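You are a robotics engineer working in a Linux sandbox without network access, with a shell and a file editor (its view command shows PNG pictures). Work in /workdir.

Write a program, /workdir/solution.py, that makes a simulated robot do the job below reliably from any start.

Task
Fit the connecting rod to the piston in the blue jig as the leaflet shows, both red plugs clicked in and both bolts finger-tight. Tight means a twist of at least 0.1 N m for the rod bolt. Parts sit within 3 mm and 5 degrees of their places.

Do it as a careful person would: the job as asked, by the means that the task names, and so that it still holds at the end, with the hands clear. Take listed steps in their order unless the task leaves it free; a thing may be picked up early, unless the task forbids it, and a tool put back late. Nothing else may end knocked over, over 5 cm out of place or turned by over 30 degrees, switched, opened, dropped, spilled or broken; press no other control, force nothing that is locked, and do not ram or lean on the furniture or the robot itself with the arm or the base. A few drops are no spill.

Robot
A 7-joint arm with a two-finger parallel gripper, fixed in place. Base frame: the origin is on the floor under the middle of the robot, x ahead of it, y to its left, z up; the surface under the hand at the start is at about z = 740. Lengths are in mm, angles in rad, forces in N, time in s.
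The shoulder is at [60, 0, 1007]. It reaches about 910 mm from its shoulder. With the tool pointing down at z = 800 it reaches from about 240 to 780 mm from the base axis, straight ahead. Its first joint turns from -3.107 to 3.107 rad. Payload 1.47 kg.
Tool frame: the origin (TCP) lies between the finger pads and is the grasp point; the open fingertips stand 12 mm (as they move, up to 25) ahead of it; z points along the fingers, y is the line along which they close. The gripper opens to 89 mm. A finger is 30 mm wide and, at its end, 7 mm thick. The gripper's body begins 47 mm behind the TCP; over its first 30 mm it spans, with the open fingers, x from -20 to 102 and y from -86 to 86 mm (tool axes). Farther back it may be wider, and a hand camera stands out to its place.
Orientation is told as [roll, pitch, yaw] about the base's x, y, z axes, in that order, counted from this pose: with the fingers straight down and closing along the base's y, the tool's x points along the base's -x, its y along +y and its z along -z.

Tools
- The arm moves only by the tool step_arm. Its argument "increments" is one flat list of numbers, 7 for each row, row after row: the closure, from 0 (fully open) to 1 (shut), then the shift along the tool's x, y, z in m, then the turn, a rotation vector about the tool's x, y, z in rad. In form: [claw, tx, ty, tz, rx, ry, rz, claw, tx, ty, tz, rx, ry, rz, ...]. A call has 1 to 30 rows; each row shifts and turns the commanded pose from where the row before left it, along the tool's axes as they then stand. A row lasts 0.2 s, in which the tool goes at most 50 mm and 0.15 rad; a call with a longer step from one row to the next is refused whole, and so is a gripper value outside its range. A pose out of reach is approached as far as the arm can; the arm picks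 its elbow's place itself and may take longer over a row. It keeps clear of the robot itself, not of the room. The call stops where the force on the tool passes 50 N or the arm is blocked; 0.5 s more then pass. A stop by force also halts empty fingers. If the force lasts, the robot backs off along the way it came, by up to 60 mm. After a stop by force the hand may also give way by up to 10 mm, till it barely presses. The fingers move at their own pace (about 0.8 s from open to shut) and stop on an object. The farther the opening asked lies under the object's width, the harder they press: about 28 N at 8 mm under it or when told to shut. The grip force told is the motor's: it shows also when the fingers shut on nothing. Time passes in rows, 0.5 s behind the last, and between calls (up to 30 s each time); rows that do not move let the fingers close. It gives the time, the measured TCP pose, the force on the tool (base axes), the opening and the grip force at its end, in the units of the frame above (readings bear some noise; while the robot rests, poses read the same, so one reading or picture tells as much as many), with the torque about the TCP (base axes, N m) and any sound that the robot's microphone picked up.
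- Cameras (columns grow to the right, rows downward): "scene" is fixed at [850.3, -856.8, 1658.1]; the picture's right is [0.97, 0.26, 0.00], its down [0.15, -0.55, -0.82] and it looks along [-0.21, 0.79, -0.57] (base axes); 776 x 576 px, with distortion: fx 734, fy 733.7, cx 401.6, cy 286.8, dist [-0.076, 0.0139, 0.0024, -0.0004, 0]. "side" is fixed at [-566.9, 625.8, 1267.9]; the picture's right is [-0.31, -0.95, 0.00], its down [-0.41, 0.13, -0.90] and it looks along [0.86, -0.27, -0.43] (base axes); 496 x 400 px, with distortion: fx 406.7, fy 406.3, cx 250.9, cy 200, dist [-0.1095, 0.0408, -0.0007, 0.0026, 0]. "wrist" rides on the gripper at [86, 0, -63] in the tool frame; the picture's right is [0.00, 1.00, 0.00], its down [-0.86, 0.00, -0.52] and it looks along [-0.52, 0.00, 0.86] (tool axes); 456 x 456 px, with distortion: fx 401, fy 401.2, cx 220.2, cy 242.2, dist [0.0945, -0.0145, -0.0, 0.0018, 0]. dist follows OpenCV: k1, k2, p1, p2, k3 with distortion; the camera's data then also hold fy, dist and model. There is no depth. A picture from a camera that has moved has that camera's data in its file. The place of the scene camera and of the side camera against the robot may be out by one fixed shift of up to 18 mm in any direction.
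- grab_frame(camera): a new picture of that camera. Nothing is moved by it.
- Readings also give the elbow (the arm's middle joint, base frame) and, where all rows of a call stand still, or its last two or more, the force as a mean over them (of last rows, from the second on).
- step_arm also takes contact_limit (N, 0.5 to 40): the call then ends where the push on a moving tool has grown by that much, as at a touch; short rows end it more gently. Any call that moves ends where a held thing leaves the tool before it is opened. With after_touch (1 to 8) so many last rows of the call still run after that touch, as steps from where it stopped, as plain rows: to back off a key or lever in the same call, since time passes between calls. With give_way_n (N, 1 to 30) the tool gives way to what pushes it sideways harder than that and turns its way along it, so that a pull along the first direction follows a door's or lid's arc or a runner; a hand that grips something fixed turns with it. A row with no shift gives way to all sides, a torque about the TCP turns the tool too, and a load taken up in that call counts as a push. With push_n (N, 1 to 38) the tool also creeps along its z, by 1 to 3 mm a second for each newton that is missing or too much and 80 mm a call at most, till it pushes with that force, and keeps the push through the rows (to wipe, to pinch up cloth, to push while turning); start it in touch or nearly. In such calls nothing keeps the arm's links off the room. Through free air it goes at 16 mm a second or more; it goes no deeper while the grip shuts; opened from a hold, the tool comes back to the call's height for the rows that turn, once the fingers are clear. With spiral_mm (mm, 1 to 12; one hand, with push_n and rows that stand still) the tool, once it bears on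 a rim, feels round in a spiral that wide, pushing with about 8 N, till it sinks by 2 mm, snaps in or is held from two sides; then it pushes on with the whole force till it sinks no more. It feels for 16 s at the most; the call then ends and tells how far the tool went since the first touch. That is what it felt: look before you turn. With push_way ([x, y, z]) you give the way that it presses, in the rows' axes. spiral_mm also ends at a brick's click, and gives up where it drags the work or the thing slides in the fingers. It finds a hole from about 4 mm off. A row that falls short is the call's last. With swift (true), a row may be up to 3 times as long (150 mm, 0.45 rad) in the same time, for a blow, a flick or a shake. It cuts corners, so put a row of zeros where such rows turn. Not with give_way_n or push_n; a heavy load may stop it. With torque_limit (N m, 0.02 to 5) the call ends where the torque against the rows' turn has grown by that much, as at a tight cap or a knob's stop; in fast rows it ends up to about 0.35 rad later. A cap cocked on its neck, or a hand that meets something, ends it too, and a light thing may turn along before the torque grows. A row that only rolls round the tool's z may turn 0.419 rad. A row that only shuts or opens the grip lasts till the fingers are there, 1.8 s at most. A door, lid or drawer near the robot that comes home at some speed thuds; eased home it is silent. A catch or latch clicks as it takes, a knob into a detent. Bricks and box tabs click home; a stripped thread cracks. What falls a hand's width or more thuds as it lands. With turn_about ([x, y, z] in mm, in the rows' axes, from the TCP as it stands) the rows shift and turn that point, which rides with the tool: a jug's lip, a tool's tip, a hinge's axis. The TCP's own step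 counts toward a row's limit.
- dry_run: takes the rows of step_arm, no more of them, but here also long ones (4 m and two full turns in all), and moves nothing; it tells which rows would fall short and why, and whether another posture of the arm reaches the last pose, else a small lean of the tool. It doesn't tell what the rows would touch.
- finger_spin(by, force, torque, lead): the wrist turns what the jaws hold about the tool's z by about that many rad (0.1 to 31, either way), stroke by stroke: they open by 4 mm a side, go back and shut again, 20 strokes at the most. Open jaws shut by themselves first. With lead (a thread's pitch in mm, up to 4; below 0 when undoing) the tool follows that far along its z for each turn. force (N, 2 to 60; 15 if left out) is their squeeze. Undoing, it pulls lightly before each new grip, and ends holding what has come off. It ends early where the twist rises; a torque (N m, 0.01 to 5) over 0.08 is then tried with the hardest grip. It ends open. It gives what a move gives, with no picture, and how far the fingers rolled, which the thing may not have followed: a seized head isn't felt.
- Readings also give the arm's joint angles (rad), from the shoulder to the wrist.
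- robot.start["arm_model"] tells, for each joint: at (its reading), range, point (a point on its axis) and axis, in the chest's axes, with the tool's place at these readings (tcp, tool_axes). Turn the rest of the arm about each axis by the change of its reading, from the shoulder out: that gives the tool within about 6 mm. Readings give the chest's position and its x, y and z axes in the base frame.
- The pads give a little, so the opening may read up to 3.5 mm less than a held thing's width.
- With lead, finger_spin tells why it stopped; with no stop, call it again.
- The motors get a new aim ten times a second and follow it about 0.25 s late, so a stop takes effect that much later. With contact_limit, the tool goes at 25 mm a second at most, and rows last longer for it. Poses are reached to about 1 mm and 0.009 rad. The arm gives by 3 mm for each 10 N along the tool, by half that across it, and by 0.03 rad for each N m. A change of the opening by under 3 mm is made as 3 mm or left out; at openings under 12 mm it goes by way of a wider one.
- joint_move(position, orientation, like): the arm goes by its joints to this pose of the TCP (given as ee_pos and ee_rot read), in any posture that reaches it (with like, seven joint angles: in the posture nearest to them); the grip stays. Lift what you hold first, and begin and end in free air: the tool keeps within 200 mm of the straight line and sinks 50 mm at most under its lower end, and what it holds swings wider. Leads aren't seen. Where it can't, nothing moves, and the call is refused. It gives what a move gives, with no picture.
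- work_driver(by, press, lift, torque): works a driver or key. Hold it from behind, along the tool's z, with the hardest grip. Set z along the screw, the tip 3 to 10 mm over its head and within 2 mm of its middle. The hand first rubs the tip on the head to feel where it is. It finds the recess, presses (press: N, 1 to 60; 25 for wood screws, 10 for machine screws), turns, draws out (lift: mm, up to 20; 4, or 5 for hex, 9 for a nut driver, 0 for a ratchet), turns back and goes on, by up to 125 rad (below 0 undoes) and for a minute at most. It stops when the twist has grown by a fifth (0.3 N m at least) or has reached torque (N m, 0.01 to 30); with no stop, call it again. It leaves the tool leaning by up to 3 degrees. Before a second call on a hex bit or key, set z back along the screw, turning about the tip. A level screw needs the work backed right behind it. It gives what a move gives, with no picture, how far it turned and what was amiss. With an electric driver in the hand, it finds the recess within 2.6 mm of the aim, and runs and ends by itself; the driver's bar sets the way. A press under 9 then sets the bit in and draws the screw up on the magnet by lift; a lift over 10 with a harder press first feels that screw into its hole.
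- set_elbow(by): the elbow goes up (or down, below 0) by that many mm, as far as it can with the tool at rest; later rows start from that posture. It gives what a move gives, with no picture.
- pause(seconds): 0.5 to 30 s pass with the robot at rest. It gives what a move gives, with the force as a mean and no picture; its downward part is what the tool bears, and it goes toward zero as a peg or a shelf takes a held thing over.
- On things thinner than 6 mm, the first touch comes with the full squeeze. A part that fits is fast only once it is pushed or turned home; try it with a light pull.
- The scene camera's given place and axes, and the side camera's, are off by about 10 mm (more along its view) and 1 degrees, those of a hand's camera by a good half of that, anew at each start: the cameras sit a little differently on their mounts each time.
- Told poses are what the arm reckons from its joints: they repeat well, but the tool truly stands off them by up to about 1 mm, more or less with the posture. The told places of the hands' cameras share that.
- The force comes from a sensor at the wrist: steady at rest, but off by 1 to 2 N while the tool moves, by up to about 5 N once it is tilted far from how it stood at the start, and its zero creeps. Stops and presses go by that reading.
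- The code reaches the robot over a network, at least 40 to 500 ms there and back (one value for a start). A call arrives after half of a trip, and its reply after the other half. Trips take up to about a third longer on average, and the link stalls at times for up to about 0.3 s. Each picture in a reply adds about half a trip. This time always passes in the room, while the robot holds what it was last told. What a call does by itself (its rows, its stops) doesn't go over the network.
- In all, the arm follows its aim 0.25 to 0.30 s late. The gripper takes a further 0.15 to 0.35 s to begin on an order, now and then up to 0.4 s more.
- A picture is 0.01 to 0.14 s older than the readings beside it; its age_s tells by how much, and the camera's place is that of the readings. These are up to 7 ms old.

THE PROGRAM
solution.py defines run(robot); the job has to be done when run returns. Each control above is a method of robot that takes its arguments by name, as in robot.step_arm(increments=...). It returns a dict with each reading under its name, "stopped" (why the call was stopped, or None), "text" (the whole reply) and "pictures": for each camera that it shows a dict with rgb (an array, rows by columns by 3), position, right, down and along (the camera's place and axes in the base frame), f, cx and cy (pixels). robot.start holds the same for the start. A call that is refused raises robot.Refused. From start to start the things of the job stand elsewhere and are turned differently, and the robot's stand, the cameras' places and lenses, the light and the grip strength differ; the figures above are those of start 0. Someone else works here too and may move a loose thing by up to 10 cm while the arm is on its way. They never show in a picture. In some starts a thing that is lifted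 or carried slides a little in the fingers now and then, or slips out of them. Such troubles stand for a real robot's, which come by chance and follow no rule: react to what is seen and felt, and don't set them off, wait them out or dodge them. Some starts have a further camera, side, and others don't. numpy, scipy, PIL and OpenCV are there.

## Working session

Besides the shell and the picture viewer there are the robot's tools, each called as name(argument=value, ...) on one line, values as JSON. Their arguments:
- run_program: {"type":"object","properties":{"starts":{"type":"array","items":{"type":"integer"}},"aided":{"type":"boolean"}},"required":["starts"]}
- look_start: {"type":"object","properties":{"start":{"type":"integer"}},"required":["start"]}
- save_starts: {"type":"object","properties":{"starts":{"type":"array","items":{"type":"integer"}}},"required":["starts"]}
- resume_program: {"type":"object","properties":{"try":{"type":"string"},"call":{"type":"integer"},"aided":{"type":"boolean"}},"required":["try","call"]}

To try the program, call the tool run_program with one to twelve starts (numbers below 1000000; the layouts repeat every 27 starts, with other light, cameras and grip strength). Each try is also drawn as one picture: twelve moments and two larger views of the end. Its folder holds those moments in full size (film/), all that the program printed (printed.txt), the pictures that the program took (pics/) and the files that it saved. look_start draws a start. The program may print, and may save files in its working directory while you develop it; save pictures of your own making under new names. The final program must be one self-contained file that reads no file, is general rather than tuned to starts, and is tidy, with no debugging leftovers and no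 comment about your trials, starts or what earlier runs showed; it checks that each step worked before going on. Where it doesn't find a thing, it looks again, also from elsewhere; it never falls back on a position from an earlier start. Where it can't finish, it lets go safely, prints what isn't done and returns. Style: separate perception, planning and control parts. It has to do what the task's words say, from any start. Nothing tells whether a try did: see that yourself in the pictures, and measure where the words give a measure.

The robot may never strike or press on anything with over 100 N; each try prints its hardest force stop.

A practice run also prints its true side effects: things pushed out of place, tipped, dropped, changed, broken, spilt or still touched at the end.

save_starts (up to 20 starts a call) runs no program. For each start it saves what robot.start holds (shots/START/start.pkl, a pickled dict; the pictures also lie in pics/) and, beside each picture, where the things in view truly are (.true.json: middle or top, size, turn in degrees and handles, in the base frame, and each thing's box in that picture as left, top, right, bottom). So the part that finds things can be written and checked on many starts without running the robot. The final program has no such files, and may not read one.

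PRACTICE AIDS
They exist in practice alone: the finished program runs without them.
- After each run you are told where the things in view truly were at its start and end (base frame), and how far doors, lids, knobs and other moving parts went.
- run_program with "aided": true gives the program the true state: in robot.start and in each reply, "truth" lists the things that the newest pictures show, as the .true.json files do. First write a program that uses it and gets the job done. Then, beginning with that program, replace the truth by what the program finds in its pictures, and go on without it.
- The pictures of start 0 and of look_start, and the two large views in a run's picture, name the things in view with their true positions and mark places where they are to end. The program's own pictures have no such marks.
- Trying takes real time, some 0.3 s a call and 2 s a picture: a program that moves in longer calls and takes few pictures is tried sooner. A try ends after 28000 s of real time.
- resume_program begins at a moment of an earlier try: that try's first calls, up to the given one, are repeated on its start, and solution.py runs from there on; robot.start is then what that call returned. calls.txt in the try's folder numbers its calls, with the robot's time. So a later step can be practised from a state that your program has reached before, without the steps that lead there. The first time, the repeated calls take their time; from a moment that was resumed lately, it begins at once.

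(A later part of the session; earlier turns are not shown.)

```bash
cd /workdir; cat src/p1_kin.py src/p2_room.py src/p3_route.py src/p4_grasp.py
```

```text
# ======================================================================================
# Planning
# ======================================================================================

class Kinematics:
    """Forward and inverse kinematics of the arm, for many postures at once."""

    ABOVE_LOW = np.array([0.1, 0.1, 0.1, 0.6, 0.2, 0.2, 0.25])
    BELOW_HIGH = np.array([0.1, 0.1, 0.1, 0.15, 0.2, 0.2, 0.25])

    def __init__(self, start):
        model = start["arm_model"]
        chest = pose(start["chest position"], np.array(start["chest axes"]).T)
        self.zero = np.array(model["at"])
        self.points = apply(chest, model["point"])
        self.axes = unit(np.array(model["axis"]) @ chest[:3, :3].T)
        axes = Rotation.from_matrix(np.array(model["tool_axes"]).T).as_matrix()
        self.tool = chest @ pose(model["tcp"], axes)
        self.low, self.high = np.array(model["range"]).T
        self.shoulder = self.points[1]
        self.cross = np.array([np.cross(np.eye(3), a) for a in self.axes])

    def forward(self, q):
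        """Tool poses, and a point and the axis of each joint."""
        q = np.atleast_2d(q) - self.zero
        n = len(q)
        R, t = np.tile(np.eye(3), (n, 1, 1)), np.zeros((n, 3))
        points, axes = np.empty((n, 7, 3)), np.empty((n, 7, 3))
        for i, K in enumerate(self.cross):
            points[:, i], axes[:, i] = R @ self.points[i] + t, R @ self.axes[i]
            s, c = np.sin(q[:, i, None, None]), np.cos(q[:, i, None, None])
            R = R @ (np.eye(3) + s * K + (1 - c) * (K @ K))
            t = points[:, i] - R @ self.points[i]
        T = np.tile(np.eye(4), (n, 1, 1))
        T[:, :3, :3], T[:, :3, 3] = R @ self.tool[:3, :3], R @ self.tool[:3, 3] + t
        return T, points, axes

    def refine(self, goals, q, rounds=25):
        """Postures near q that reach the goals, joint 3 held; and whether they do."""
        q = np.array(q, float)
        free = [0, 1, 3, 4, 5, 6]
        error = np.zeros((len(q), 6))
        busy = np.arange(len(q))
        for _ in range(rounds):
            T, points, axes = self.forward(q[busy])
            G = goals[busy]
            error[busy, :3] = (G[:, :3, 3] - T[:, :3, 3]) / 300
            error[busy, 3:] = rotvec(G[:, :3, :3] @ T[:, :3, :3].transpose(0, 2, 1))
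            J = np.concatenate([np.cross(axes, T[:, None, :3, 3] - points) / 300, axes], 2)[:, free]
            step = np.linalg.solve(J @ J.transpose(0, 2, 1) + 4e-4 * np.eye(6),
                                   J @ error[busy, :, None])[..., 0]
            step /= np.maximum(1, np.abs(step).max(1, keepdims=True) / 0.5)
            q[busy[:, None], free] += step
            q[:, 3] = np.maximum(q[:, 3], self.low[3] + self.ABOVE_LOW[3] - 0.02)
            busy = busy[np.abs(error[busy]).max(1) > 3e-4]
            if not len(busy):
                break
        return q, np.abs(error).max(1) < 1e-3

    def within_limits(self, q):
        return np.all((q > self.low + self.ABOVE_LOW) & (q < self.high - self.BELOW_HIGH), axis=-1)

    def solve(self, goals, swing=0.0, bend=1.4):
        """Elbow-up postures for the goals, with joint 3 at swing; and which of them are valid."""
        goals = np.asarray(goals).reshape(-1, 4, 4)
        wrist = goals[:, :3, 3] - 250 * goals[:, :3, 2] - self.shoulder
        q = np.tile([0.0, 0.35, swing, 1.35, 0.0, bend, 0.0], (len(goals), 1))
        q[:, 0] = np.arctan2(wrist[:, 1], wrist[:, 0]) - 0.7 * swing
        T = self.forward(q)[0]
        D = T[:, :3, :3].transpose(0, 2, 1) @ goals[:, :3, :3]
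        q[:, 6] = np.arctan2(D[:, 1, 0] - D[:, 0, 1], D[:, 0, 0] + D[:, 1, 1])
        q, reached = self.refine(goals, q)
        q[:, [0, 4, 6]] = (q[:, [0, 4, 6]] + np.pi) % (2 * np.pi) - np.pi
        return q, reached & self.within_limits(q)

    def in_reach(self, goals):
        wrist = goals[:, :3, 3] - 247 * goals[:, :3, 2]
        return np.linalg.norm(wrist - self.shoulder, axis=1) < 730

    @staticmethod
    def strain(q):
        """A cost for postures that are near a limit, stretched, folded or at the wrist's dead point."""
        def over(value, limit):
            return np.maximum(value - limit, 0)

        _, _, swing, elbow, roll, bend, twirl = q.T
        return (0.4 * np.abs(swing) + 2 * over(elbow, 2.55) + 2 * over(0.95, elbow) + 0.4 * over(np.abs(roll), 1.2)
                + 3 * over(0.45, np.abs(bend)) + 0.3 * (bend < 0) + 1.5 * over(np.abs(twirl), 2.1))


class Balls:
    """A cluster of balls that stands for a piece of the robot, or for what it carries."""

    def __init__(self, *sets):
        self.centres = np.concatenate([centres for _, centres in sets])
        self.radii = np.concatenate([np.full(len(centres), float(radius)) for radius, centres in sets])
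        self.middle = (self.centres.min(0) + self.centres.max(0)) / 2
        self.bound = np.max(np.linalg.norm(self.centres - self.middle, axis=1) + self.radii)

    def clearance(self, poses, bodies, cap):
        """Least distance, up to cap, of the cluster from the bodies at each of the poses."""
        least = np.full(len(poses), float(cap))
        middles = poses[:, :3, :3] @ self.middle + poses[:, :3, 3]
        for body in bodies:
            reach = self.bound + cap
            near = np.flatnonzero(body.mesh.distance(apply(inv(body.T), middles), reach + 1) < reach)
            for index in np.array_split(near, 1 + len(near) // 2000) if len(near) else ():
                local = inv(body.T) @ poses[index]
                points = self.centres @ local[:, :3, :3].transpose(0, 2, 1) + local[:, None, :3, 3]
                found = body.mesh.distance(points, self.radii.max() + cap) - self.radii
                least[index] = np.minimum(least[index], found.min(1))
        return least


def both_sides(points):
    return np.concatenate([points, points * [1, -1, 1]])


@functools.lru_cache(None)
def blades(opening):
    """The thin ends of the fingers, which have to go close to things."""
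    half, tip = opening / 2, fingertip(opening)
    points = grid(span(-15.4, 15.4, 3.85), (half, half + 3.7, half + 7.4), tip - span(0, 16, 4))
    skin = (np.abs(points[:, 0]) > 15) | (np.abs(points[:, 1] - half - 3.7) > 1) | (points[:, 2] > tip - 1)
    return Balls((0, both_sides(points[skin])),
                 (6, both_sides(grid((-10.5, -3.5, 3.5, 10.5), [half + 6.5], tip - span(22, 43, 7)))))


@functools.lru_cache(None)
def bulk(opening):
    """The rest of the hand: knuckles, body, camera and wrist."""
    half, tip = opening / 2, fingertip(opening)
    link = math.asin((half - 9) / 55) + rad(24.4)
    knuckle = np.array([0, 29.5 + 55.5 * math.sin(link), -93 + 55.5 * math.cos(link)])
    links = np.concatenate([np.linspace(end, knuckle, 5) for end in ([0, 35, -91], [0, half + 22, tip - 61])])
    return [Balls((10, both_sides(links)), (10, both_sides(grid((-6, 6), [half + 11], [tip - 50])))),
            Balls((13, grid((-9, 9), span(-38, 38, 19), [-59])), (28, grid([0], (-24, 0, 24), [-90])),
                  (37, grid([0], (-12, 12), [-125])), (14, grid([-43], (-6, 6), (-90, -108)))),
            Balls((20, grid([90], (-10, 0, 10), [-82])), (12, np.linspace([45, 0, -121], [75, 0, -98], 3))),
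            Balls((44, grid([0], [0], span(-215, -165, 25))), (55, grid([0], [0], [-245])))]


def load_of(kind, hold):
    """A part that is held with the tool at `hold` in its own frame."""
    return Balls((0, apply(inv(hold), kind.skin)))


class Space:
    """Tells how clear of a set of bodies the robot stays."""

    def __init__(self, kinematics, bodies):
        self.kinematics = kinematics
        self.bodies = [*bodies, Body(PEDESTAL, np.eye(4))]

    def of_bulk(self, poses, opening, cap):
        least = np.full(len(poses), float(cap))
        for balls in bulk(opening):
            index = np.flatnonzero(least > 0)
            found = balls.clearance(poses[index], [*self.bodies, Body(TRUNK, np.eye(4))], cap)
            least[index] = np.minimum(least[index], found)
        return least

    def of_blades(self, poses, opening, cap):
        return blades(opening).clearance(poses, self.bodies, cap)

    def of_arm(self, q, cap):
        _, joints, _ = self.kinematics.forward(q)
        elbow, wrist, neck = joints[:, 3], joints[:, 5], joints[:, 6]
        shares = np.linspace(0, 1, 6)[:, None, None]
        centres = np.concatenate([elbow + shares * (wrist - elbow), [(wrist + neck) / 2]])
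        radii = np.array([105, 95, 85, 75, 70, 70, 65])[:, None]
        found = [body.mesh.distance(apply(inv(body.T), centres), 105 + cap) - radii for body in self.bodies]
        found.append(TRUNK.distance(centres[3:], 105 + cap) - radii[3:])
        return np.minimum(np.concatenate(found).min(0), cap)

    def margins(self, q, opening, load=None, poses=None, cap=15):
        """Least clearance of the whole robot and its load in each of the postures."""
        poses = self.kinematics.forward(q)[0] if poses is None else poses
        found = [self.of_bulk(poses, opening, cap + 2) - 2, self.of_blades(poses, opening, cap), self.of_arm(q, cap)]
        if load is not None:
            found.append(load.clearance(poses, self.bodies, cap))
        return np.min(found, axis=0)

    def postures(self, goals):
        """The easiest free posture for each tool pose, and its cost, which is infinite without one."""
        best, costs = np.zeros((len(goals), 7)), np.full(len(goals), np.inf)
        index = np.flatnonzero(self.kinematics.in_reach(goals))
        for swing, bend in ((0, 1.4), (0, -0.7), (0.7, 1.0), (-0.7, 1.0)):
            if not len(index):
                break
            q, reached = self.kinematics.solve(goals[index], swing, bend)
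            room = self.of_arm(q, 25)
            cost = np.where(reached & (room > 12), self.kinematics.strain(q) + 0.02 * (25 - room), np.inf)
            better = cost < costs[index]
            best[index[better]], costs[index[better]] = q[better], cost[better]
            index = index[(costs[index] > 0.5) & (q[:, 3] > 0.9)]
        return best, costs

    def line(self, q, start, end, opening, load=None):
        """The posture at the end of a straight move from posture q, or None if it is not free."""
        count = 2 + int(np.linalg.norm(end[:3, 3] - start[:3, 3]) / 7)
        poses = np.array([between(start, end, s) for s in np.linspace(0, 1, count)])
        path, reached = self.kinematics.refine(poses, np.tile(q, (count, 1)))
        if not reached.all() or not self.kinematics.within_limits(path[1:]).all():
            return None
        if np.abs(np.diff(path, axis=0)).max() > 0.15:
            return None
        margins = self.margins(path, opening, load, poses, cap=3)
        return path[-1] if margins.min() > min(0.5, margins[0] - 0.3) else None


class Router:
    """Finds ways between postures: straight out of a tight place, by the joints through free air."""

    AIR = 11.0
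    EFFORT = np.array([1.0, 1.0, 0.6, 0.8, 0.5, 0.6, 0.25])

    def __init__(self, space, opening, load):
        self.space, self.opening, self.load = space, opening, load
        self.kinematics = space.kinematics

    def exits(self, q, T):
        """Poses and postures in free air that a straight move leads to."""
        home = heading(self.kinematics.shoulder - T[:3, 3])
        slanting = [unit(level(home + rad(aside)) + rise * Z)
                    for rise in (1.0, 3.0, 0.2) for aside in (0, 45, -45, 90, -90, 135, -135)]
        found = []
        for way in (Z, -T[:3, 2], *slanting):
            if len(found) >= 6:
                break
            here, posture = T, q
            for length in (40, 100, 180, 270):
                there = shifted(T, way * length)
                here, posture = there, self.space.line(posture, here, there, self.opening, self.load)
                if posture is None:
                    break
                if self.space.margins(posture[None], self.opening, self.load)[0] > self.AIR:
                    found.append((there, posture))
        return found

    def is_free(self, a, b):
        path = np.linspace(a, b, 2 + int(np.sum(np.abs(b - a) * self.EFFORT) / 0.02))
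        return all(self.space.margins(q, self.opening, self.load).min() > self.AIR - 1 for q in (path[::9], path))

    def hubs(self, a, b, aside):
        """Drawn-in postures in free air, with the tool down or with the wrist as in a or b."""
        faces = np.linspace(a[0] + 0.7 * a[2], b[0] + 0.7 * b[2], 3)
        found = []
        for (lean, elbow), by in itertools.product(((-0.48, 1.8), (-0.3, 1.95), (-0.1, 1.65)), aside):
            found += [[face + by, lean, 0, elbow, 0, np.pi - lean - elbow, (a[6] + b[6]) / 2] for face in faces]
            found += [[face + by, lean, 0, elbow, *end[4:]] for face, end in zip(faces[::2], (a, b))]
        found = np.array(found)
        found = found[(self.space.margins(found, self.opening, self.load) > self.AIR) & (np.abs(found[:, 0]) < 2.6)]
        return list(zip(self.kinematics.forward(found)[0], found))

    def route(self, start, start_pose, goal, goal_pose):
        """Legs (tool pose, posture, whether straight) from start to goal, or None."""
        if self.is_free(start, goal):
            return [(goal_pose, goal, False)]
        ends, outs, ins = [(start_pose, start), (goal_pose, goal)], self.exits(start, start_pose), self.exits(goal, goal_pose)
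        return (self._search(ends, outs, ins, self.hubs(start, goal, [0]))
                or self._search(ends, outs, ins, self.hubs(start, goal, [0, -0.9, 0.9])))

    def _search(self, ends, outs, ins, hubs):
        nodes = [*ends, *outs, *ins, *hubs]
        q = np.array([posture for _, posture in nodes])
        cost = np.abs(q[:, None] - q) @ self.EFFORT + 0.4
        straight = {(0, 2 + i) for i in range(len(outs))} | {(2 + len(outs) + i, 1) for i in range(len(ins))}
        free = set(straight)
        for end in (0, 1):
            if self.space.margins(q[end][None], self.opening, self.load)[0] < self.AIR - 1:
                for edge in itertools.permutations(range(len(nodes)), 2):
                    if end in edge and edge not in straight:
                        cost[edge] = np.inf
        cost[0, 1] = np.inf
        while True:
            lengths, before = csgraph.dijkstra(cost, indices=0, return_predecessors=True)
            if not np.isfinite(lengths[1]):
                return None
            path = [1]
            while path[0] != 0:
                path.insert(0, before[path[0]])
            for edge in zip(path, path[1:]):
                if edge not in free and not self.is_free(q[edge[0]], q[edge[1]]):
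                    cost[edge] = cost[edge[::-1]] = np.inf
                    break
                free.add(edge)
            else:
                return [(*nodes[j], (i, j) in straight) for i, j in zip(path, path[1:])]


class Holds:
    """Poses of the tool in a part's frame, with the jaws' width and a cost for each."""

    def __init__(self, T, width, cost=0.0, family=0):
        self.T = np.asarray(T, float).reshape(-1, 4, 4)
        self.width, self.cost, self.family = (np.broadcast_to(v, len(self.T)) for v in (width, cost, family))

    def __len__(self):
        return len(self.T)

    def __getitem__(self, index):
        return Holds(self.T[index], self.width[index], self.cost[index], self.family[index])

    def best_of_each_family(self, costs, count):
        order = np.argsort(costs)
        order = order[np.isfinite(costs[order])]
        return np.array([i for f in np.unique(self.family) for i in order[self.family[order] == f][:count]], int)


@functools.lru_cache(None)
def holds_of(kind):
    """All the holds that the grips of a kind of part allow."""
    found = []
    families = [(grip, tilt, side) for grip in kind.grips for tilt in grip.tilts for side in (1, -1)]
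    for family, (grip, tilt, side) in enumerate(families):
        R = frame_from(turn(grip.across * tilt) @ grip.toward, side * grip.across)
        slide, depth = grid(grip.slides, grip.depths).T[:, :, None]
        slide = slide * side
        sideways, _, ahead = ((grip.contacts - grip.anchor) @ R).T
        inside = np.minimum(np.minimum(14.5 - np.abs(sideways - slide), depth - 1 - ahead), 34 + ahead - depth)
        cover = np.clip(inside / 2, 0, 1)
        share = cover.sum(1) / grip.need
        off_middle = np.abs((cover * (sideways - slide)).sum(1)) / np.maximum(cover.sum(1), 1e-6)
        off_anchor = np.abs((cover * sideways).sum(1)) / np.maximum(cover.sum(1), 1e-6)
        cost = grip.cost + 2.5 * np.maximum(1 - share, 0) + 0.02 * off_middle + grip.centring * off_anchor
        poses = np.array([pose(grip.anchor + R @ [s, 0, d - fingertip(grip.width)], R)
                          for s, d in zip(slide[:, 0], depth[:, 0])])
        loose = blades(grip.width + 1.6).clearance(poses, [Body(kind.mesh, np.eye(4))], 1) > 0.1
        found += [(poses[i], grip.width, cost[i], family) for i in np.flatnonzero(loose & (share > 0.4))]
    return Holds(*map(np.array, zip(*found)))


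class Seat:
    """Where a part is to go, or lies: its pose, the way it goes in, and over what length.

    Each option is a gap short of the pose at which the jaws may let go, how much wider
    than the part they then stand, and a cost.
    """

    def __init__(self, kind, T, way=-Z, run=40.0, options=((0, 13, 0), (0, 7, 0.7)), steepest=rad(66)):
        self.kind, self.T, self.way, self.run = kind, T, way, run
        self.options, self.steepest = options, steepest

    def short(self, gap):
        return shifted(self.T, -self.way * gap)


class Visit:
    """How the hand comes to a seat and leaves it.

    `tool` is its pose at the seat, `loaded` the pose clear of the seat with the part,
    `empty` that without it; each has its posture.
    """

    def __init__(self, hold, width, opening, gap, tool, loaded, empty):
        self.hold, self.width, self.opening, self.gap = hold, width, opening, gap
        (self.tool, self.q), (self.loaded, self.loaded_q), (self.empty, self.empty_q) = tool, loaded, empty


class Station:
    """What each of the holds costs at a seat, in each of the part's like poses."""

    def __init__(self, space, seat, holds, alike=None):
        self.space, self.seat, self.holds = space, seat, holds
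        self.alike = seat.kind.alike if alike is None else alike
        poses = (seat.T @ self.alike @ holds.T[:, None]).reshape(-1, 4, 4)
        widths = np.repeat(holds.width, len(self.alike))
        tilt = np.arccos(np.clip(-poses[:, 2, 2], -1, 1))
        cost, self.option = np.full(len(poses), np.inf), np.zeros(len(poses), int)
        possible = (tilt < seat.steepest) & space.kinematics.in_reach(poses)
        for width in np.unique(widths):
            for number, (gap, spread, extra) in enumerate(seat.options):
                index = np.flatnonzero(possible & (widths == width) & (cost > extra + 0.3))
                found = extra + self._crowding(poses[index], gap, width, width + spread)
                better = found < cost[index]
                cost[index[better]], self.option[index[better]] = found[better], number
        poses[:, :3, 3] -= np.array(seat.options)[self.option, :1] * seat.way
        index = np.flatnonzero(np.isfinite(cost))
        self.q = np.zeros((len(poses), 7))
        self.q[index], strain = space.postures(poses[index])
        cost[index] += strain
        cost += 0.6 * tilt + 0.35 * tilt ** 2 + 0.6 * np.abs(poses[:, 2, 1])
        self.poses, self.cost = poses, cost.reshape(len(holds), len(self.alike))

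    def _crowding(self, poses, gap, width, opening):
        poses = poses.copy()
        poses[:, :3, 3] -= gap * self.seat.way
        cost = np.zeros(len(poses))
        checks = ((self.space.of_blades, opening, 0.6, 2.5, 0.2), (self.space.of_bulk, opening, 3, 10, 0.07),
                  (self.space.of_blades, width, 0.6, 2.5, 0.2))
        for clearance, jaws, least, ample, weight in checks:
            index = np.flatnonzero(np.isfinite(cost))
            found = clearance(poses[index], float(jaws), ample)
            cost[index] += np.where(found > least, weight * (ample - found), np.inf)
        return cost

    @property
    def least(self):
        return self.cost.min(1)

    def visit(self, h):
        """The cheapest visit with hold h; None if its way in or out is barred, and then it is struck off."""
        variant = int(np.argmin(self.cost[h]))
        i = h * len(self.alike) + variant
        seat, tool, q, width = self.seat, self.poses[i], self.q[i], float(self.holds.width[h])
        gap, spread, _ = seat.options[self.option[i]]
        loaded = shifted(tool, -seat.way * max(seat.run - gap, 5))
        loaded_q = self.space.line(q, tool, loaded, width)
        if loaded_q is not None:
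            beside = Space(self.space.kinematics, [*self.space.bodies, Body(seat.kind.mesh, seat.short(gap))])
            for way in (-tool[:3, 2], -seat.way, Z):
                empty = shifted(tool, way * 45)
                empty_q = (beside if spread else self.space).line(q, tool, empty, width + spread)
                if empty_q is not None:
                    return Visit(self.alike[variant] @ self.holds.T[h], width, width + spread, gap,
                                 (tool, q), (loaded, loaded_q), (empty, empty_q))
        self.cost[h, variant] = np.inf
        return None


def cheapest(stations, extra):
    """The least cost of one hold at all the stations, and its visit to each; or infinity and None."""
    for _ in range(120):
        total = extra + sum(station.least for station in stations)
        h = int(np.argmin(total))
        if not np.isfinite(total[h]):
            break
        visits = [station.visit(h) for station in stations]
        if all(visits):
            return total[h], visits
    return np.inf, None


def clear_spots(space, jig, radius):
    """Places on the bench, the roomiest first, where a part can be set down to take it anew."""
    spots = apply(jig, grid(span(-320, 560, 20), span(BENCH[0, 1] + 45, BENCH[1, 1] - 70, 15), [0]))
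    things = [body for body in space.bodies if body.mesh is not ROOM]

    def room_at(height, cap):
        return np.min([body.mesh.distance(apply(inv(body.T), spots + Z * height), cap) for body in things], axis=0)

    reach = np.linalg.norm((spots - space.kinematics.shoulder)[:, :2], axis=1)
    from_wall = WALL - apply(inv(jig), spots)[:, 1]
    merit = room_at(15, 70) / 70 + np.minimum(room_at(130, 170), from_wall) / 170 - np.abs(reach - 470) / 250
    merit[room_at(8, 80) < radius + 10] = -np.inf
    while np.isfinite(merit.max()):
        spot = spots[np.argmax(merit)]
        yield spot
        merit[np.linalg.norm(spots - spot, axis=1) < 90] = -np.inf


def plan_transfer(space, jig, source, seat, regrasp_cost):
    """The visit that picks a part up, and the seat to bring it to: its own, or one on the bench
    from which it can be taken in a better way. None if there is no way."""
    kind, holds = seat.kind, holds_of(seat.kind)
    pick, place = Station(space, source, holds), Station(space, seat, holds)
    best, visits = cheapest([pick, place], holds.cost)
    plan = visits and (visits[0], seat)
    to_pick, to_place = holds.cost + pick.least, holds.cost + place.least
    floor = regrasp_cost + 0.5 * to_pick.min() + to_place.min()
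    if not kind.rests or not floor < best:
        return plan
    first, second = holds.best_of_each_family(to_pick, 3), holds.best_of_each_family(to_place, 4)
    for spot in itertools.islice(clear_spots(space, jig, kind.mesh.radius), 4):
        for rest, yaw in itertools.product(kind.rests, span(0, 330, 30)):
            if yaw and kind.lathed and abs(rest[2, 2]) > 0.99:
                continue
            T = pose(spot, jig[:3, :3] @ turn(Z * rad(yaw))) @ rest
            stage = Seat(kind, shifted(T, (spot - apply(T, kind.mesh.middle)) * [1, 1, 0]))
            there = Station(space, stage, holds[first])
            if not np.isfinite(there.least.min()):
                continue
            onward = Station(space, stage, holds[second])
            rest_cost = regrasp_cost + np.min(onward.least + to_place[second])
            if rest_cost + 0.5 * np.min(there.least + to_pick[first]) < best:
                cost, visits = cheapest([Station(space, source, holds[first]), there], holds.cost[first])
                if rest_cost + 0.5 * cost < best:
                    best, plan = rest_cost + 0.5 * cost, (visits[0], stage)
        if best < floor + 2:
            break
    return plan
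```

```bash
cd /workdir; cat src/p4b_rough.py src/p5_seats.py src/p6_look.py src/q1_arm.py; cat lib.py dev.py mk.sh
```

```text
def shortfall(value, least):
    return np.maximum(least - value, 0)


def random_tools(count, rng):
    """Orientations of the tool, evenly spread over all that point downward."""
    ways = rng.normal(size=(count, 3))
    ways[:, 2] = -np.abs(ways[:, 2]) - 0.25 * np.hypot(ways[:, 0], ways[:, 1])
    return np.array([frame_from(z, y) for z, y in zip(ways, rng.normal(size=(count, 3)))])


def climb(space, poses, judge, rng):
    """Tool poses without a fault, the best first, found by bettering the given ones at random.

    judge gives for any poses their faults, their costs and the jaws' opening. Yields pose, posture and opening.
    """
    kinematics = space.kinematics

    def rate(poses, q, reached):
        faults, costs, _ = judge(poses)
        beyond = shortfall(q, kinematics.low + kinematics.ABOVE_LOW + 0.05) + shortfall(
            -q, kinematics.BELOW_HIGH + 0.05 - kinematics.high)
        room = space.of_arm(q, 15)
        faults = faults + 0.3 * shortfall(room, 4) + 30 * beyond.sum(1) + 50 * ~reached
        return faults, 3 * (faults > 0) + faults + costs + kinematics.strain(q) + 0.03 * (15 - room)

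    poses = poses[kinematics.in_reach(poses)]
    poses = poses[np.argsort(np.add(*judge(poses)[:2]))[:500]]
    q, reached = kinematics.solve(poses)
    faults, scores = rate(poses, q, reached)
    for keep, size in zip(np.geomspace(300, 24, 26).astype(int), np.geomspace(1, 0.2, 26)):
        best = np.argsort(scores)[:keep]
        poses, q, faults, scores = poses[best], q[best], faults[best], scores[best]
        parents = np.repeat(np.arange(len(best)), 900 // keep)
        steps = rng.normal(size=(len(parents), 6)) * size * rng.uniform(0.2, 1.3, (len(parents), 1))
        tried = poses[parents]
        tried[:, :3, 3] += 25 * tried[:, :3, 2] + steps[:, :3] * [4, 4, 1.5]
        tried[:, :3, :3] = turn(0.13 * steps[:, 3:]) @ tried[:, :3, :3]
        tried[:, :3, 3] -= 25 * tried[:, :3, 2]
        tried_q, reached = kinematics.refine(tried, q[parents], 8)
        tried_faults, tried_scores = rate(tried, tried_q, reached)
        child = np.argmin(tried_scores.reshape(len(best), -1), axis=1) + np.arange(len(best)) * (900 // keep)
        better = tried_scores[child] < scores
        for old, new in ((poses, tried), (q, tried_q), (faults, tried_faults), (scores, tried_scores)):
            old[better] = new[child[better]]
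    order = np.argsort(scores)
    climb.info = (faults[order[0]], scores[order[0]], (faults == 0).sum(), poses[order[0]])
    return [(poses[i], q[i], opening) for i, opening in zip(order, judge(poses[order])[2]) if faults[i] == 0]


def crowding(space, poses, openings, with_bulk=True):
    """Faults and costs of the hand's nearness to things, each pose with its own opening."""
    faults, costs = np.zeros(len(poses)), np.zeros(len(poses))
    for opening in np.unique(openings):
        index = np.flatnonzero(openings == opening)
        room = space.of_blades(poses[index], float(opening), 2.5)
        faults[index] += shortfall(room, 0.7)
        costs[index] += 0.25 * (2.5 - room)
        for balls in bulk(float(opening)) if with_bulk else ():
            room = balls.clearance(poses[index], space.bodies, 8)
            faults[index] += 0.5 * shortfall(room, 2.5)
            costs[index] += 0.06 * (8 - room)
    return faults, costs


def pinch(part, poses):
    """How jaws at the poses would close on the part: faults, costs, the width held and the opening needed."""
    points = apply(part.T, thinned(part.mesh.points, part.mesh.radius / 14)).astype(np.float32)
    axes, origins = poses[:, :3, :3].astype(np.float32), poses[:, None, :3, 3].astype(np.float32)
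    x, y, z = np.moveaxis((points - origins) @ axes, 2, 0)
    tips = np.array([fingertip(min(width, 88)) for width in np.ptp(y, axis=1)], np.float32)[:, None]
    inside = np.minimum(np.minimum(15 - np.abs(x), tips - z), z - tips + 40)
    faults, ends, middles, spreads = np.zeros(len(poses)), [], [], 0
    for side in (y, -y):
        firm = side - np.maximum(2 - inside, 0)
        outmost = firm.max(1, keepdims=True)
        ends.append(np.max(side - 10 * np.maximum(-1.5 - inside, 0), axis=1))
        faults += shortfall(outmost[:, 0], ends[-1] - 0.3) + shortfall(inside.max(1), 3)
        weights = np.exp((firm - outmost) / 0.5)
        weights /= weights.sum(1, keepdims=True)
        middles.append(np.stack([np.sum(weights * x, 1), np.sum(weights * z, 1)], 1))
        spreads += np.sqrt(np.sum(weights * ((x - middles[-1][:, :1]) ** 2 + (z - middles[-1][:, 1:]) ** 2), 1))
    width = np.clip(ends[0] + ends[1], 1, 88)
    skew = np.maximum(np.linalg.norm(middles[0] - middles[1], axis=1) - 0.7 * spreads, 0) / width
    middle = np.einsum("ni,nij->nj", part.middle - poses[:, :3, 3], poses[:, :3, :3])
    lever = np.linalg.norm(middle[:, ::2] - (middles[0] + middles[1]) / 2, axis=1)
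    opening = 2 * np.maximum(*ends) + 4
    faults += 10 * shortfall(0.35, skew) + 0.3 * shortfall(86, opening) + 0.3 * shortfall(width, 5)
    costs = 2.5 * skew + 0.03 * lever + 0.06 * np.abs(ends[0] - ends[1]) + 0.15 * shortfall(spreads, 6)
    return faults, costs, 4 * np.floor(width / 4), np.clip(4 * np.ceil(opening / 4), 12, 88)


def rough_grasps(space, part, rng):
    """Tool poses, each with posture and opening, that take hold of the part in any way at all."""
    beside = Space(space.kinematics, [*space.bodies, part])

    def judge(poses):
        faults, costs, widths, openings = pinch(part, poses)
        (f1, c1), (f2, c2) = crowding(beside, poses, openings), crowding(space, poses, widths, False)
        return faults + f1 + f2, costs + c1 + c2 + 1.2 * (1 + poses[:, 2, 2]), openings

    R = random_tools(6000, rng)
    tips = part.middle + np.einsum("nij,nj->ni", R, rng.uniform(-1, 1, (len(R), 3)) * [15, 1, 5])
    poses = np.array([pose(tip - 23 * axes[:, 2], axes) for tip, axes in zip(tips, R)])
    return climb(space, poses, judge, rng)


def assembly(jig):
    """The seats of all parts in the leaflet's order, each with its name."""
    def at(x, y, z, turned=np.eye(4)):
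        return jig @ pose((x, y, z)) @ turned

    def letting_go(gaps, cost_per_mm):
        return [(gap, spread, gap * cost_per_mm + extra) for gap in gaps for spread, extra in ((8, 0), (4, 0.4))]

    right, level_tool = jig[:3, 0], rad(92)
    holes = (("rear", BOLT_SPAN), ("front", -BOLT_SPAN))
    return {
        "rod": Seat(ROD, at(0, 0, SPLIT_HEIGHT), -Z, 155, letting_go([0], 0)),
        "pin": Seat(PIN, at(0, 0, PIN_HEIGHT, Z_TO_X), right, 80, letting_go([27, 32, 37, 42], 0.04)),
        "left plug": Seat(PLUG, at(-PISTON_FLAT, 0, PIN_HEIGHT, Z_TO_X), right, 32, letting_go([0], 0), level_tool),
        "right plug": Seat(PLUG, at(PISTON_FLAT, 0, PIN_HEIGHT, HALF_TURN @ Z_TO_X), -right, 31,
                           letting_go([0], 0), level_tool),
        **{f"{side} sleeve": Seat(SLEEVE, at(0, y, SPLIT_HEIGHT), -Z, 22, letting_go([0, 1.5, 3], 0.2), rad(50))
           for side, y in holes},
        "lower shell": Seat(SHELL, at(0, 0, SPLIT_HEIGHT, UPSIDE_DOWN), -Z, 42, letting_go([3, 4.5, 6], 0.15)),
        "core": Seat(CORE, at(0, 0, SPLIT_HEIGHT, Z_TO_X), -Z, 42, letting_go([0], 0)),
        "upper shell": Seat(SHELL, at(0, 0, SPLIT_HEIGHT), -Z, 40, letting_go([4.5, 6, 7.5, 9], 0.15)),
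        "cap": Seat(CAP, at(0, 0, SPLIT_HEIGHT), -Z, 40, letting_go([0, 1.5, 3], 0.25)),
        **{f"{side} bolt": Seat(BOLT, at(0, y, SPLIT_HEIGHT + CAP_BOSS), -Z, 48, letting_go([8, 13, 18, 23], 0.03),
                                level_tool) for side, y in holes},
    }


def viewpoints(space, camera, targets, distances, slants):
    """Tool poses in free air from which the wrist camera looks at a target, their postures and costs."""
    in_hand, opening, poses = inv(camera.tool) @ camera.T, round(camera.opening, 0), []
    for distance, bearing, slant, roll in grid(distances, span(0, 315, 45), slants, (0, 90, 180, 270)):
        along = math.sin(rad(slant)) * level(rad(bearing)) - math.cos(rad(slant)) * Z
        if slant or not roll:
            T = pose(-distance * along, frame_from(along, level(rad(bearing + roll)))) @ inv(in_hand)
            poses += [shifted(T, target) for target in targets]
    poses = np.array(poses)
    poses = poses[(poses[:, 2, 2] < -0.3) & space.kinematics.in_reach(poses)]
    poses = poses[space.of_bulk(poses, opening, 16) > 15]
    q, costs = space.postures(poses)
    good = np.flatnonzero(np.isfinite(costs))
    good = good[space.margins(q[good], opening, None, poses[good]) > Router.AIR]
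    return poses[good], q[good], costs[good]


def plan_looks(space, camera, posture, options, points, screens, near, want, most):
    """Poses and postures, out of the options, whose pictures show each point from `want` sides.

    Screens are the bodies that may hide a point; a picture counts fully up to the range `near`.
    """
    poses, q, costs = options
    if not len(poses):
        return []
    views = [camera.moved(T) for T in poses]
    ways = np.array([view.position for view in views])[:, None] - points
    worth = np.array([view.sees(points, screens) for view in views]) * np.minimum(near / np.linalg.norm(ways, axis=2), 1)
    ways, lack, chosen = unit(ways), np.full(len(points), float(want)), []
    costs = costs + 0.25 * np.abs(q - posture) @ Router.EFFORT
    while len(chosen) < most:
        gains = np.minimum(worth, lack) @ lack
        best = int(np.argmax(gains / (6 + costs)))
        if gains[best] < 0.2:
            break
        chosen.append(best)
        lack = np.maximum(lack - worth[best], 0)
        apart = np.linalg.norm(ways - ways[best], axis=2)
        worth = worth * np.where(worth[best] > 0, np.minimum(apart / 0.6, 1), 1)
    tour = []
    while chosen:
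        nearest = min(chosen, key=lambda i: np.abs(q[i] - posture) @ Router.EFFORT)
        chosen.remove(nearest)
        posture = q[nearest]
        tour.append((poses[nearest], posture))
    return tour


# ======================================================================================
# Control
# ======================================================================================

class Setback(Exception):
    """A step did not go as planned."""


class Arm:
    """Moves the robot. `aim` is the pose that it was last told to take, `T` the one it measures."""

    FULLY_OPEN = 88.8

    def __init__(self, robot):
        self.robot, self.kinematics = robot, Kinematics(robot.start)
        self._note(robot.start)
        self.aim, self.asked = self.T, self.opening

    def _note(self, reply):
        self.T = pose(reply["ee_pos"], Rotation.from_euler("xyz", reply["ee_rot"]).as_matrix() @ TOOL_DOWN)
        self.q = np.array(reply["joint angles"])
        self.force = np.array(reply.get("mean force", reply["contact_force"]))
        self.opening, self.stopped, self.text = reply["opening"], reply.get("stopped"), reply.get("text", "")

    def _step(self, rows, **options):
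        closure = float(np.clip(1 - self.asked / self.FULLY_OPEN, 0, 1))
        self._note(self.robot.step_arm(increments=[float(v) for row in rows for v in (closure, *row)], **options))

    def rest(self, rows=3, **options):
        self._step([np.zeros(6)] * rows, **options)

    def set_jaws(self, opening):
        self.asked = opening
        self.rest(1)

    def slide(self, goal, step=30.0, touch=None, **options):
        """Goes straight to the goal, by step mm a row; tells whether it got there without a stop."""
        start = self.aim
        distance, angle = gap(start, goal)
        count = max(1, math.ceil(distance / step), math.ceil(angle / min(0.12, 0.01 * step)))
        path = [between(start, goal, i / count) for i in range(count + 1)]
        rows = [np.concatenate([D[:3, 3] / 1000, rotvec(D[:3, :3])])
                for D in (inv(a) @ b for a, b in zip(path, path[1:]))]
        if touch:
            options["contact_limit"] = touch
        for first in range(0, count, 30):
            self._step(rows[first:first + 30], **options)
            if self.stopped:
                share = np.dot(self.T[:3, 3] - start[:3, 3], goal[:3, 3] - start[:3, 3]) / max(distance, 1e-6) ** 2
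                self.aim = self.T if "measured one" in self.stopped else between(start, goal, share)
                return False
        self.aim = goal
        return True

    def shift(self, by, step=30.0, touch=None, **options):
        return self.slide(shifted(self.aim, by), step, touch, **options)

    def swing(self, goal, posture, stride=1.0):
        """Goes by the joints to the posture, in legs short enough to keep to the checked way."""
        start = self.q
        count = max(1, math.ceil(np.max(np.abs(posture - start) * [1, 1, 1, 1, 1, 1, 0.6]) / stride))
        for i in range(1, count + 1):
            q = start + (posture - start) * i / count
            T = goal if i == count else self.kinematics.forward(q)[0][0]
            angles = Rotation.from_matrix(T[:3, :3] @ TOOL_DOWN).as_euler("xyz")
            try:
                self._note(self.robot.joint_move(position=T[:3, 3].tolist(), orientation=angles.tolist(),
                                                 like=q.tolist()))
            except self.robot.Refused as refusal:
                if stride < 0.3:
                    raise Setback(f"the arm found no way ({refusal})")
                return self.swing(goal, posture, stride / 2)
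            self.aim = T
            if self.stopped:
                self.aim = self.T
                raise Setback(f"the arm was stopped on its way ({self.stopped})")

    def travel(self, space, goal, posture, load=None):
        """Goes to the goal by a way that keeps clear of the things in the space."""
        legs = Router(space, round(self.opening, 0), load).route(self.q, self.aim, posture, goal)
        if legs is None:
            raise Setback("there is no free way for the arm")
        for T, q, straight in legs:
            if not straight:
                self.swing(T, q)
            elif not self.slide(T, 5.0, touch=12):
                raise Setback("the hand met something on its way")

    def picture(self, mount):
        self.rest(2)
        view = View(self.robot.grab_frame(camera="wrist")["pictures"]["wrist"], self.T, self.opening)
        view.T = view.told @ mount
        return view


# offline development helpers
import time,json,pickle,sys,glob,os
ORDER=sorted(glob.glob('/workdir/src/*.py'))
exec(compile(''.join(open(n).read() for n in ORDER),'ALL','exec'))
exec(open('/workdir/truthlib.py').read())
from mont import mont
np.set_printoptions(precision=2,suppress=True,linewidth=170)
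def views_of(f,D=np.eye(4)):
    V=[]
    for s in pickle.load(open(f,'rb')):
        if 'wrist' in s['pictures']:
            d=s['pose']; v=View(s['pictures']['wrist'],pose(d['ee_pos'],Rotation.from_euler('xyz',d['ee_rot']).as_matrix()@TOOL_DOWN),d['opening']); v.T=v.told@D; v.tag=s.get('tag'); V.append(v)
    return V
def bgr(v,g=.75): return np.clip(255*(v.rgb[...,::-1]/255.)**g,0,255).astype(np.uint8)
def overlay(v,bodies,others=(),size=640,crop=True,pad=12,draw=True):
    os_=[Outline(v,b,[*others,*[x for x in bodies if x is not b]]) for b in bodies]
    uv=np.concatenate([o.uv for o in os_]) if crop else np.array([[pad,pad],v.size-pad])
    if not len(uv): uv=np.array([[pad,pad],v.size-pad])
    c=(uv.min(0)+uv.max(0))/2; r=(uv.max(0)-uv.min(0)).max()/2+pad; s=size/(2*r)
    g=-1 if v.T[2,1]>0 else 1
    M=np.array([[g*s,0,size/2-g*s*c[0]],[0,g*s,size/2-g*s*c[1]]])
    im=cv2.warpAffine(bgr(v),M,(size,size),flags=cv2.INTER_CUBIC)
    if draw:
      for o in os_:
        for p in o.uv@M[:,:2].T+M[:,2]: cv2.circle(im,(int(p[0]*8),int(p[1]*8)),7,(0,255,0),-1,cv2.LINE_AA,3)
    return im
def load(run):
    f=sorted(glob.glob(f'/workdir/runs/{run}*/shots.pkl'))[-1]; d=pickle.load(open(f,'rb')); V=[]
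    for s in d['shots']:
        v=View({**s['lens'],'rgb':cv2.imdecode(s['jpg'],1)},s['tool'],s['opening']); v.T=v.told@d.get('mount',s['mount']); v.tag=s['tag']; v.truth=s.get('truth'); V.append(v)
    return d,V
KINDS={k.name:k for k in STOCK}
def scene_of(st):
    J,F,P=pickle.load(open(f'/workdir/v/scene_{st}.pkl','rb')); M={'stand':STAND,'wide board':WIDE_BOARD,'narrow board':NARROW_BOARD,'leaflet':LEAFLET}
    fixed={n:Body(M[n],T) for n,T in F.items()}; fixed.update(jig=Body(JIG,J),piston=Body(PISTON,J),room=Body(ROOM,J))
    parts=[Part(KINDS[n],T) for n,T in P if apply(inv(J),T[:3,3])[0]>-400][:11]+[Part(ROD,F['stand']@pose([0,0,STAND_HEIGHT]))]
    for p in parts: p.T=settled(p,J[2,3])
    return Kinematics(pickle.load(open(f'/workdir/shots/{st}/start.pkl','rb'))),J,fixed,parts
def desc(T,jig):
    L=inv(jig)@T; return 'tilt %2.0f lean %3.0f cam %4.0f'%(np.degrees(np.arccos(np.clip(-L[2,2],-1,1))),np.degrees(np.arcsin(L[2,1])),np.degrees(heading(L[:3,0])))
def state_at(st,name):
    K,jig,fixed,parts=scene_of(st); done=[]
    for n,seat in assembly(jig).items():
        c=[p for p in parts if p.kind is seat.kind]
        if seat.kind is SHELL: c.sort(key=lambda p:-p.T[2,2]*seat.T[2,2])
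        if seat.kind is PLUG: c.sort(key=lambda p:-p.T[:3,2]@seat.T[:3,2])
        parts.remove(c[0])
        if n==name: return jig,Space(K,[*fixed.values(),*parts,*done]),c[0],seat
        done.append(Part(seat.kind,seat.T))


# ---- development only ----
import pickle,json,time,traceback
LOG=open('log.txt','w'); SHOTS=[]; T00=time.process_time()
np.set_printoptions(precision=2,suppress=True,linewidth=170)
def L(*a): print(*a,file=LOG,flush=True)
def rel(J,T):
    D=inv(J)@T; return '%s r%s'%(D[:3,3].round(1),np.degrees(rotvec(D[:3,:3])).round(1))
_picture=Arm.picture
def _pic(self,mount):
    v=_picture(self,mount); f=sys._getframe(1); tag=[]
    while f and len(tag)<4:
        if f.f_code.co_name not in('picture','<listcomp>','look','run'): tag.append(f.f_code.co_name)
        f=f.f_back
    v.tag='%d %s'%(len(SHOTS),' '.join(tag[:2]))
    SHOTS.append(dict(jpg=cv2.imencode('.png',v.rgb)[1],lens=dict(f=v.focal[0],fy=v.focal[1],cx=v.centre[0],cy=v.centre[1],dist=v.dist,position=v.told[:3,3],right=v.told[:3,0],down=v.told[:3,1],along=v.told[:3,2]),tag=v.tag,tool=v.tool,opening=v.opening,mount=mount))
    return v
import sys
Arm.picture=_pic
TRUTH={}
def spy(robot):
    START.update({k:v for k,v in robot.start.items() if k!='pictures'})
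    g=robot.grab_frame
    def note(r):
        for t in r.get('truth') or ():
            TRUTH.setdefault((t['name'],*np.round(np.array(t['centre'])/4)),t)
        return r
    note(robot.start); robot.grab_frame=lambda **k: note(g(**k))
START={}
def save(**k): pickle.dump(dict(shots=SHOTS,truth=list(TRUTH.values()),start=START,**k),open('shots.pkl','wb'))
cat src/*.py truthlib.py harness.py > solution.py
python - $1 $2 <<'P' >> solution.py
import sys,pickle,json,numpy as np
st=sys.argv[2]; d=pickle.load(open(f'shots/{st}/start.pkl','rb'))
print('ST=',{k:d[k] for k in('arm_model','chest position','chest axes')})
print('THINGS=',json.load(open(f'shots/{st}/pics/000_scene.true.json'))['things'])
D,J=pickle.load(open(f'jig{st}.pkl','rb'))[-2:]
print('D0,J0=np.array(%s),np.array(%s)'%(D.tolist(),J.tolist()))
print(open(sys.argv[1]).read())
P
```

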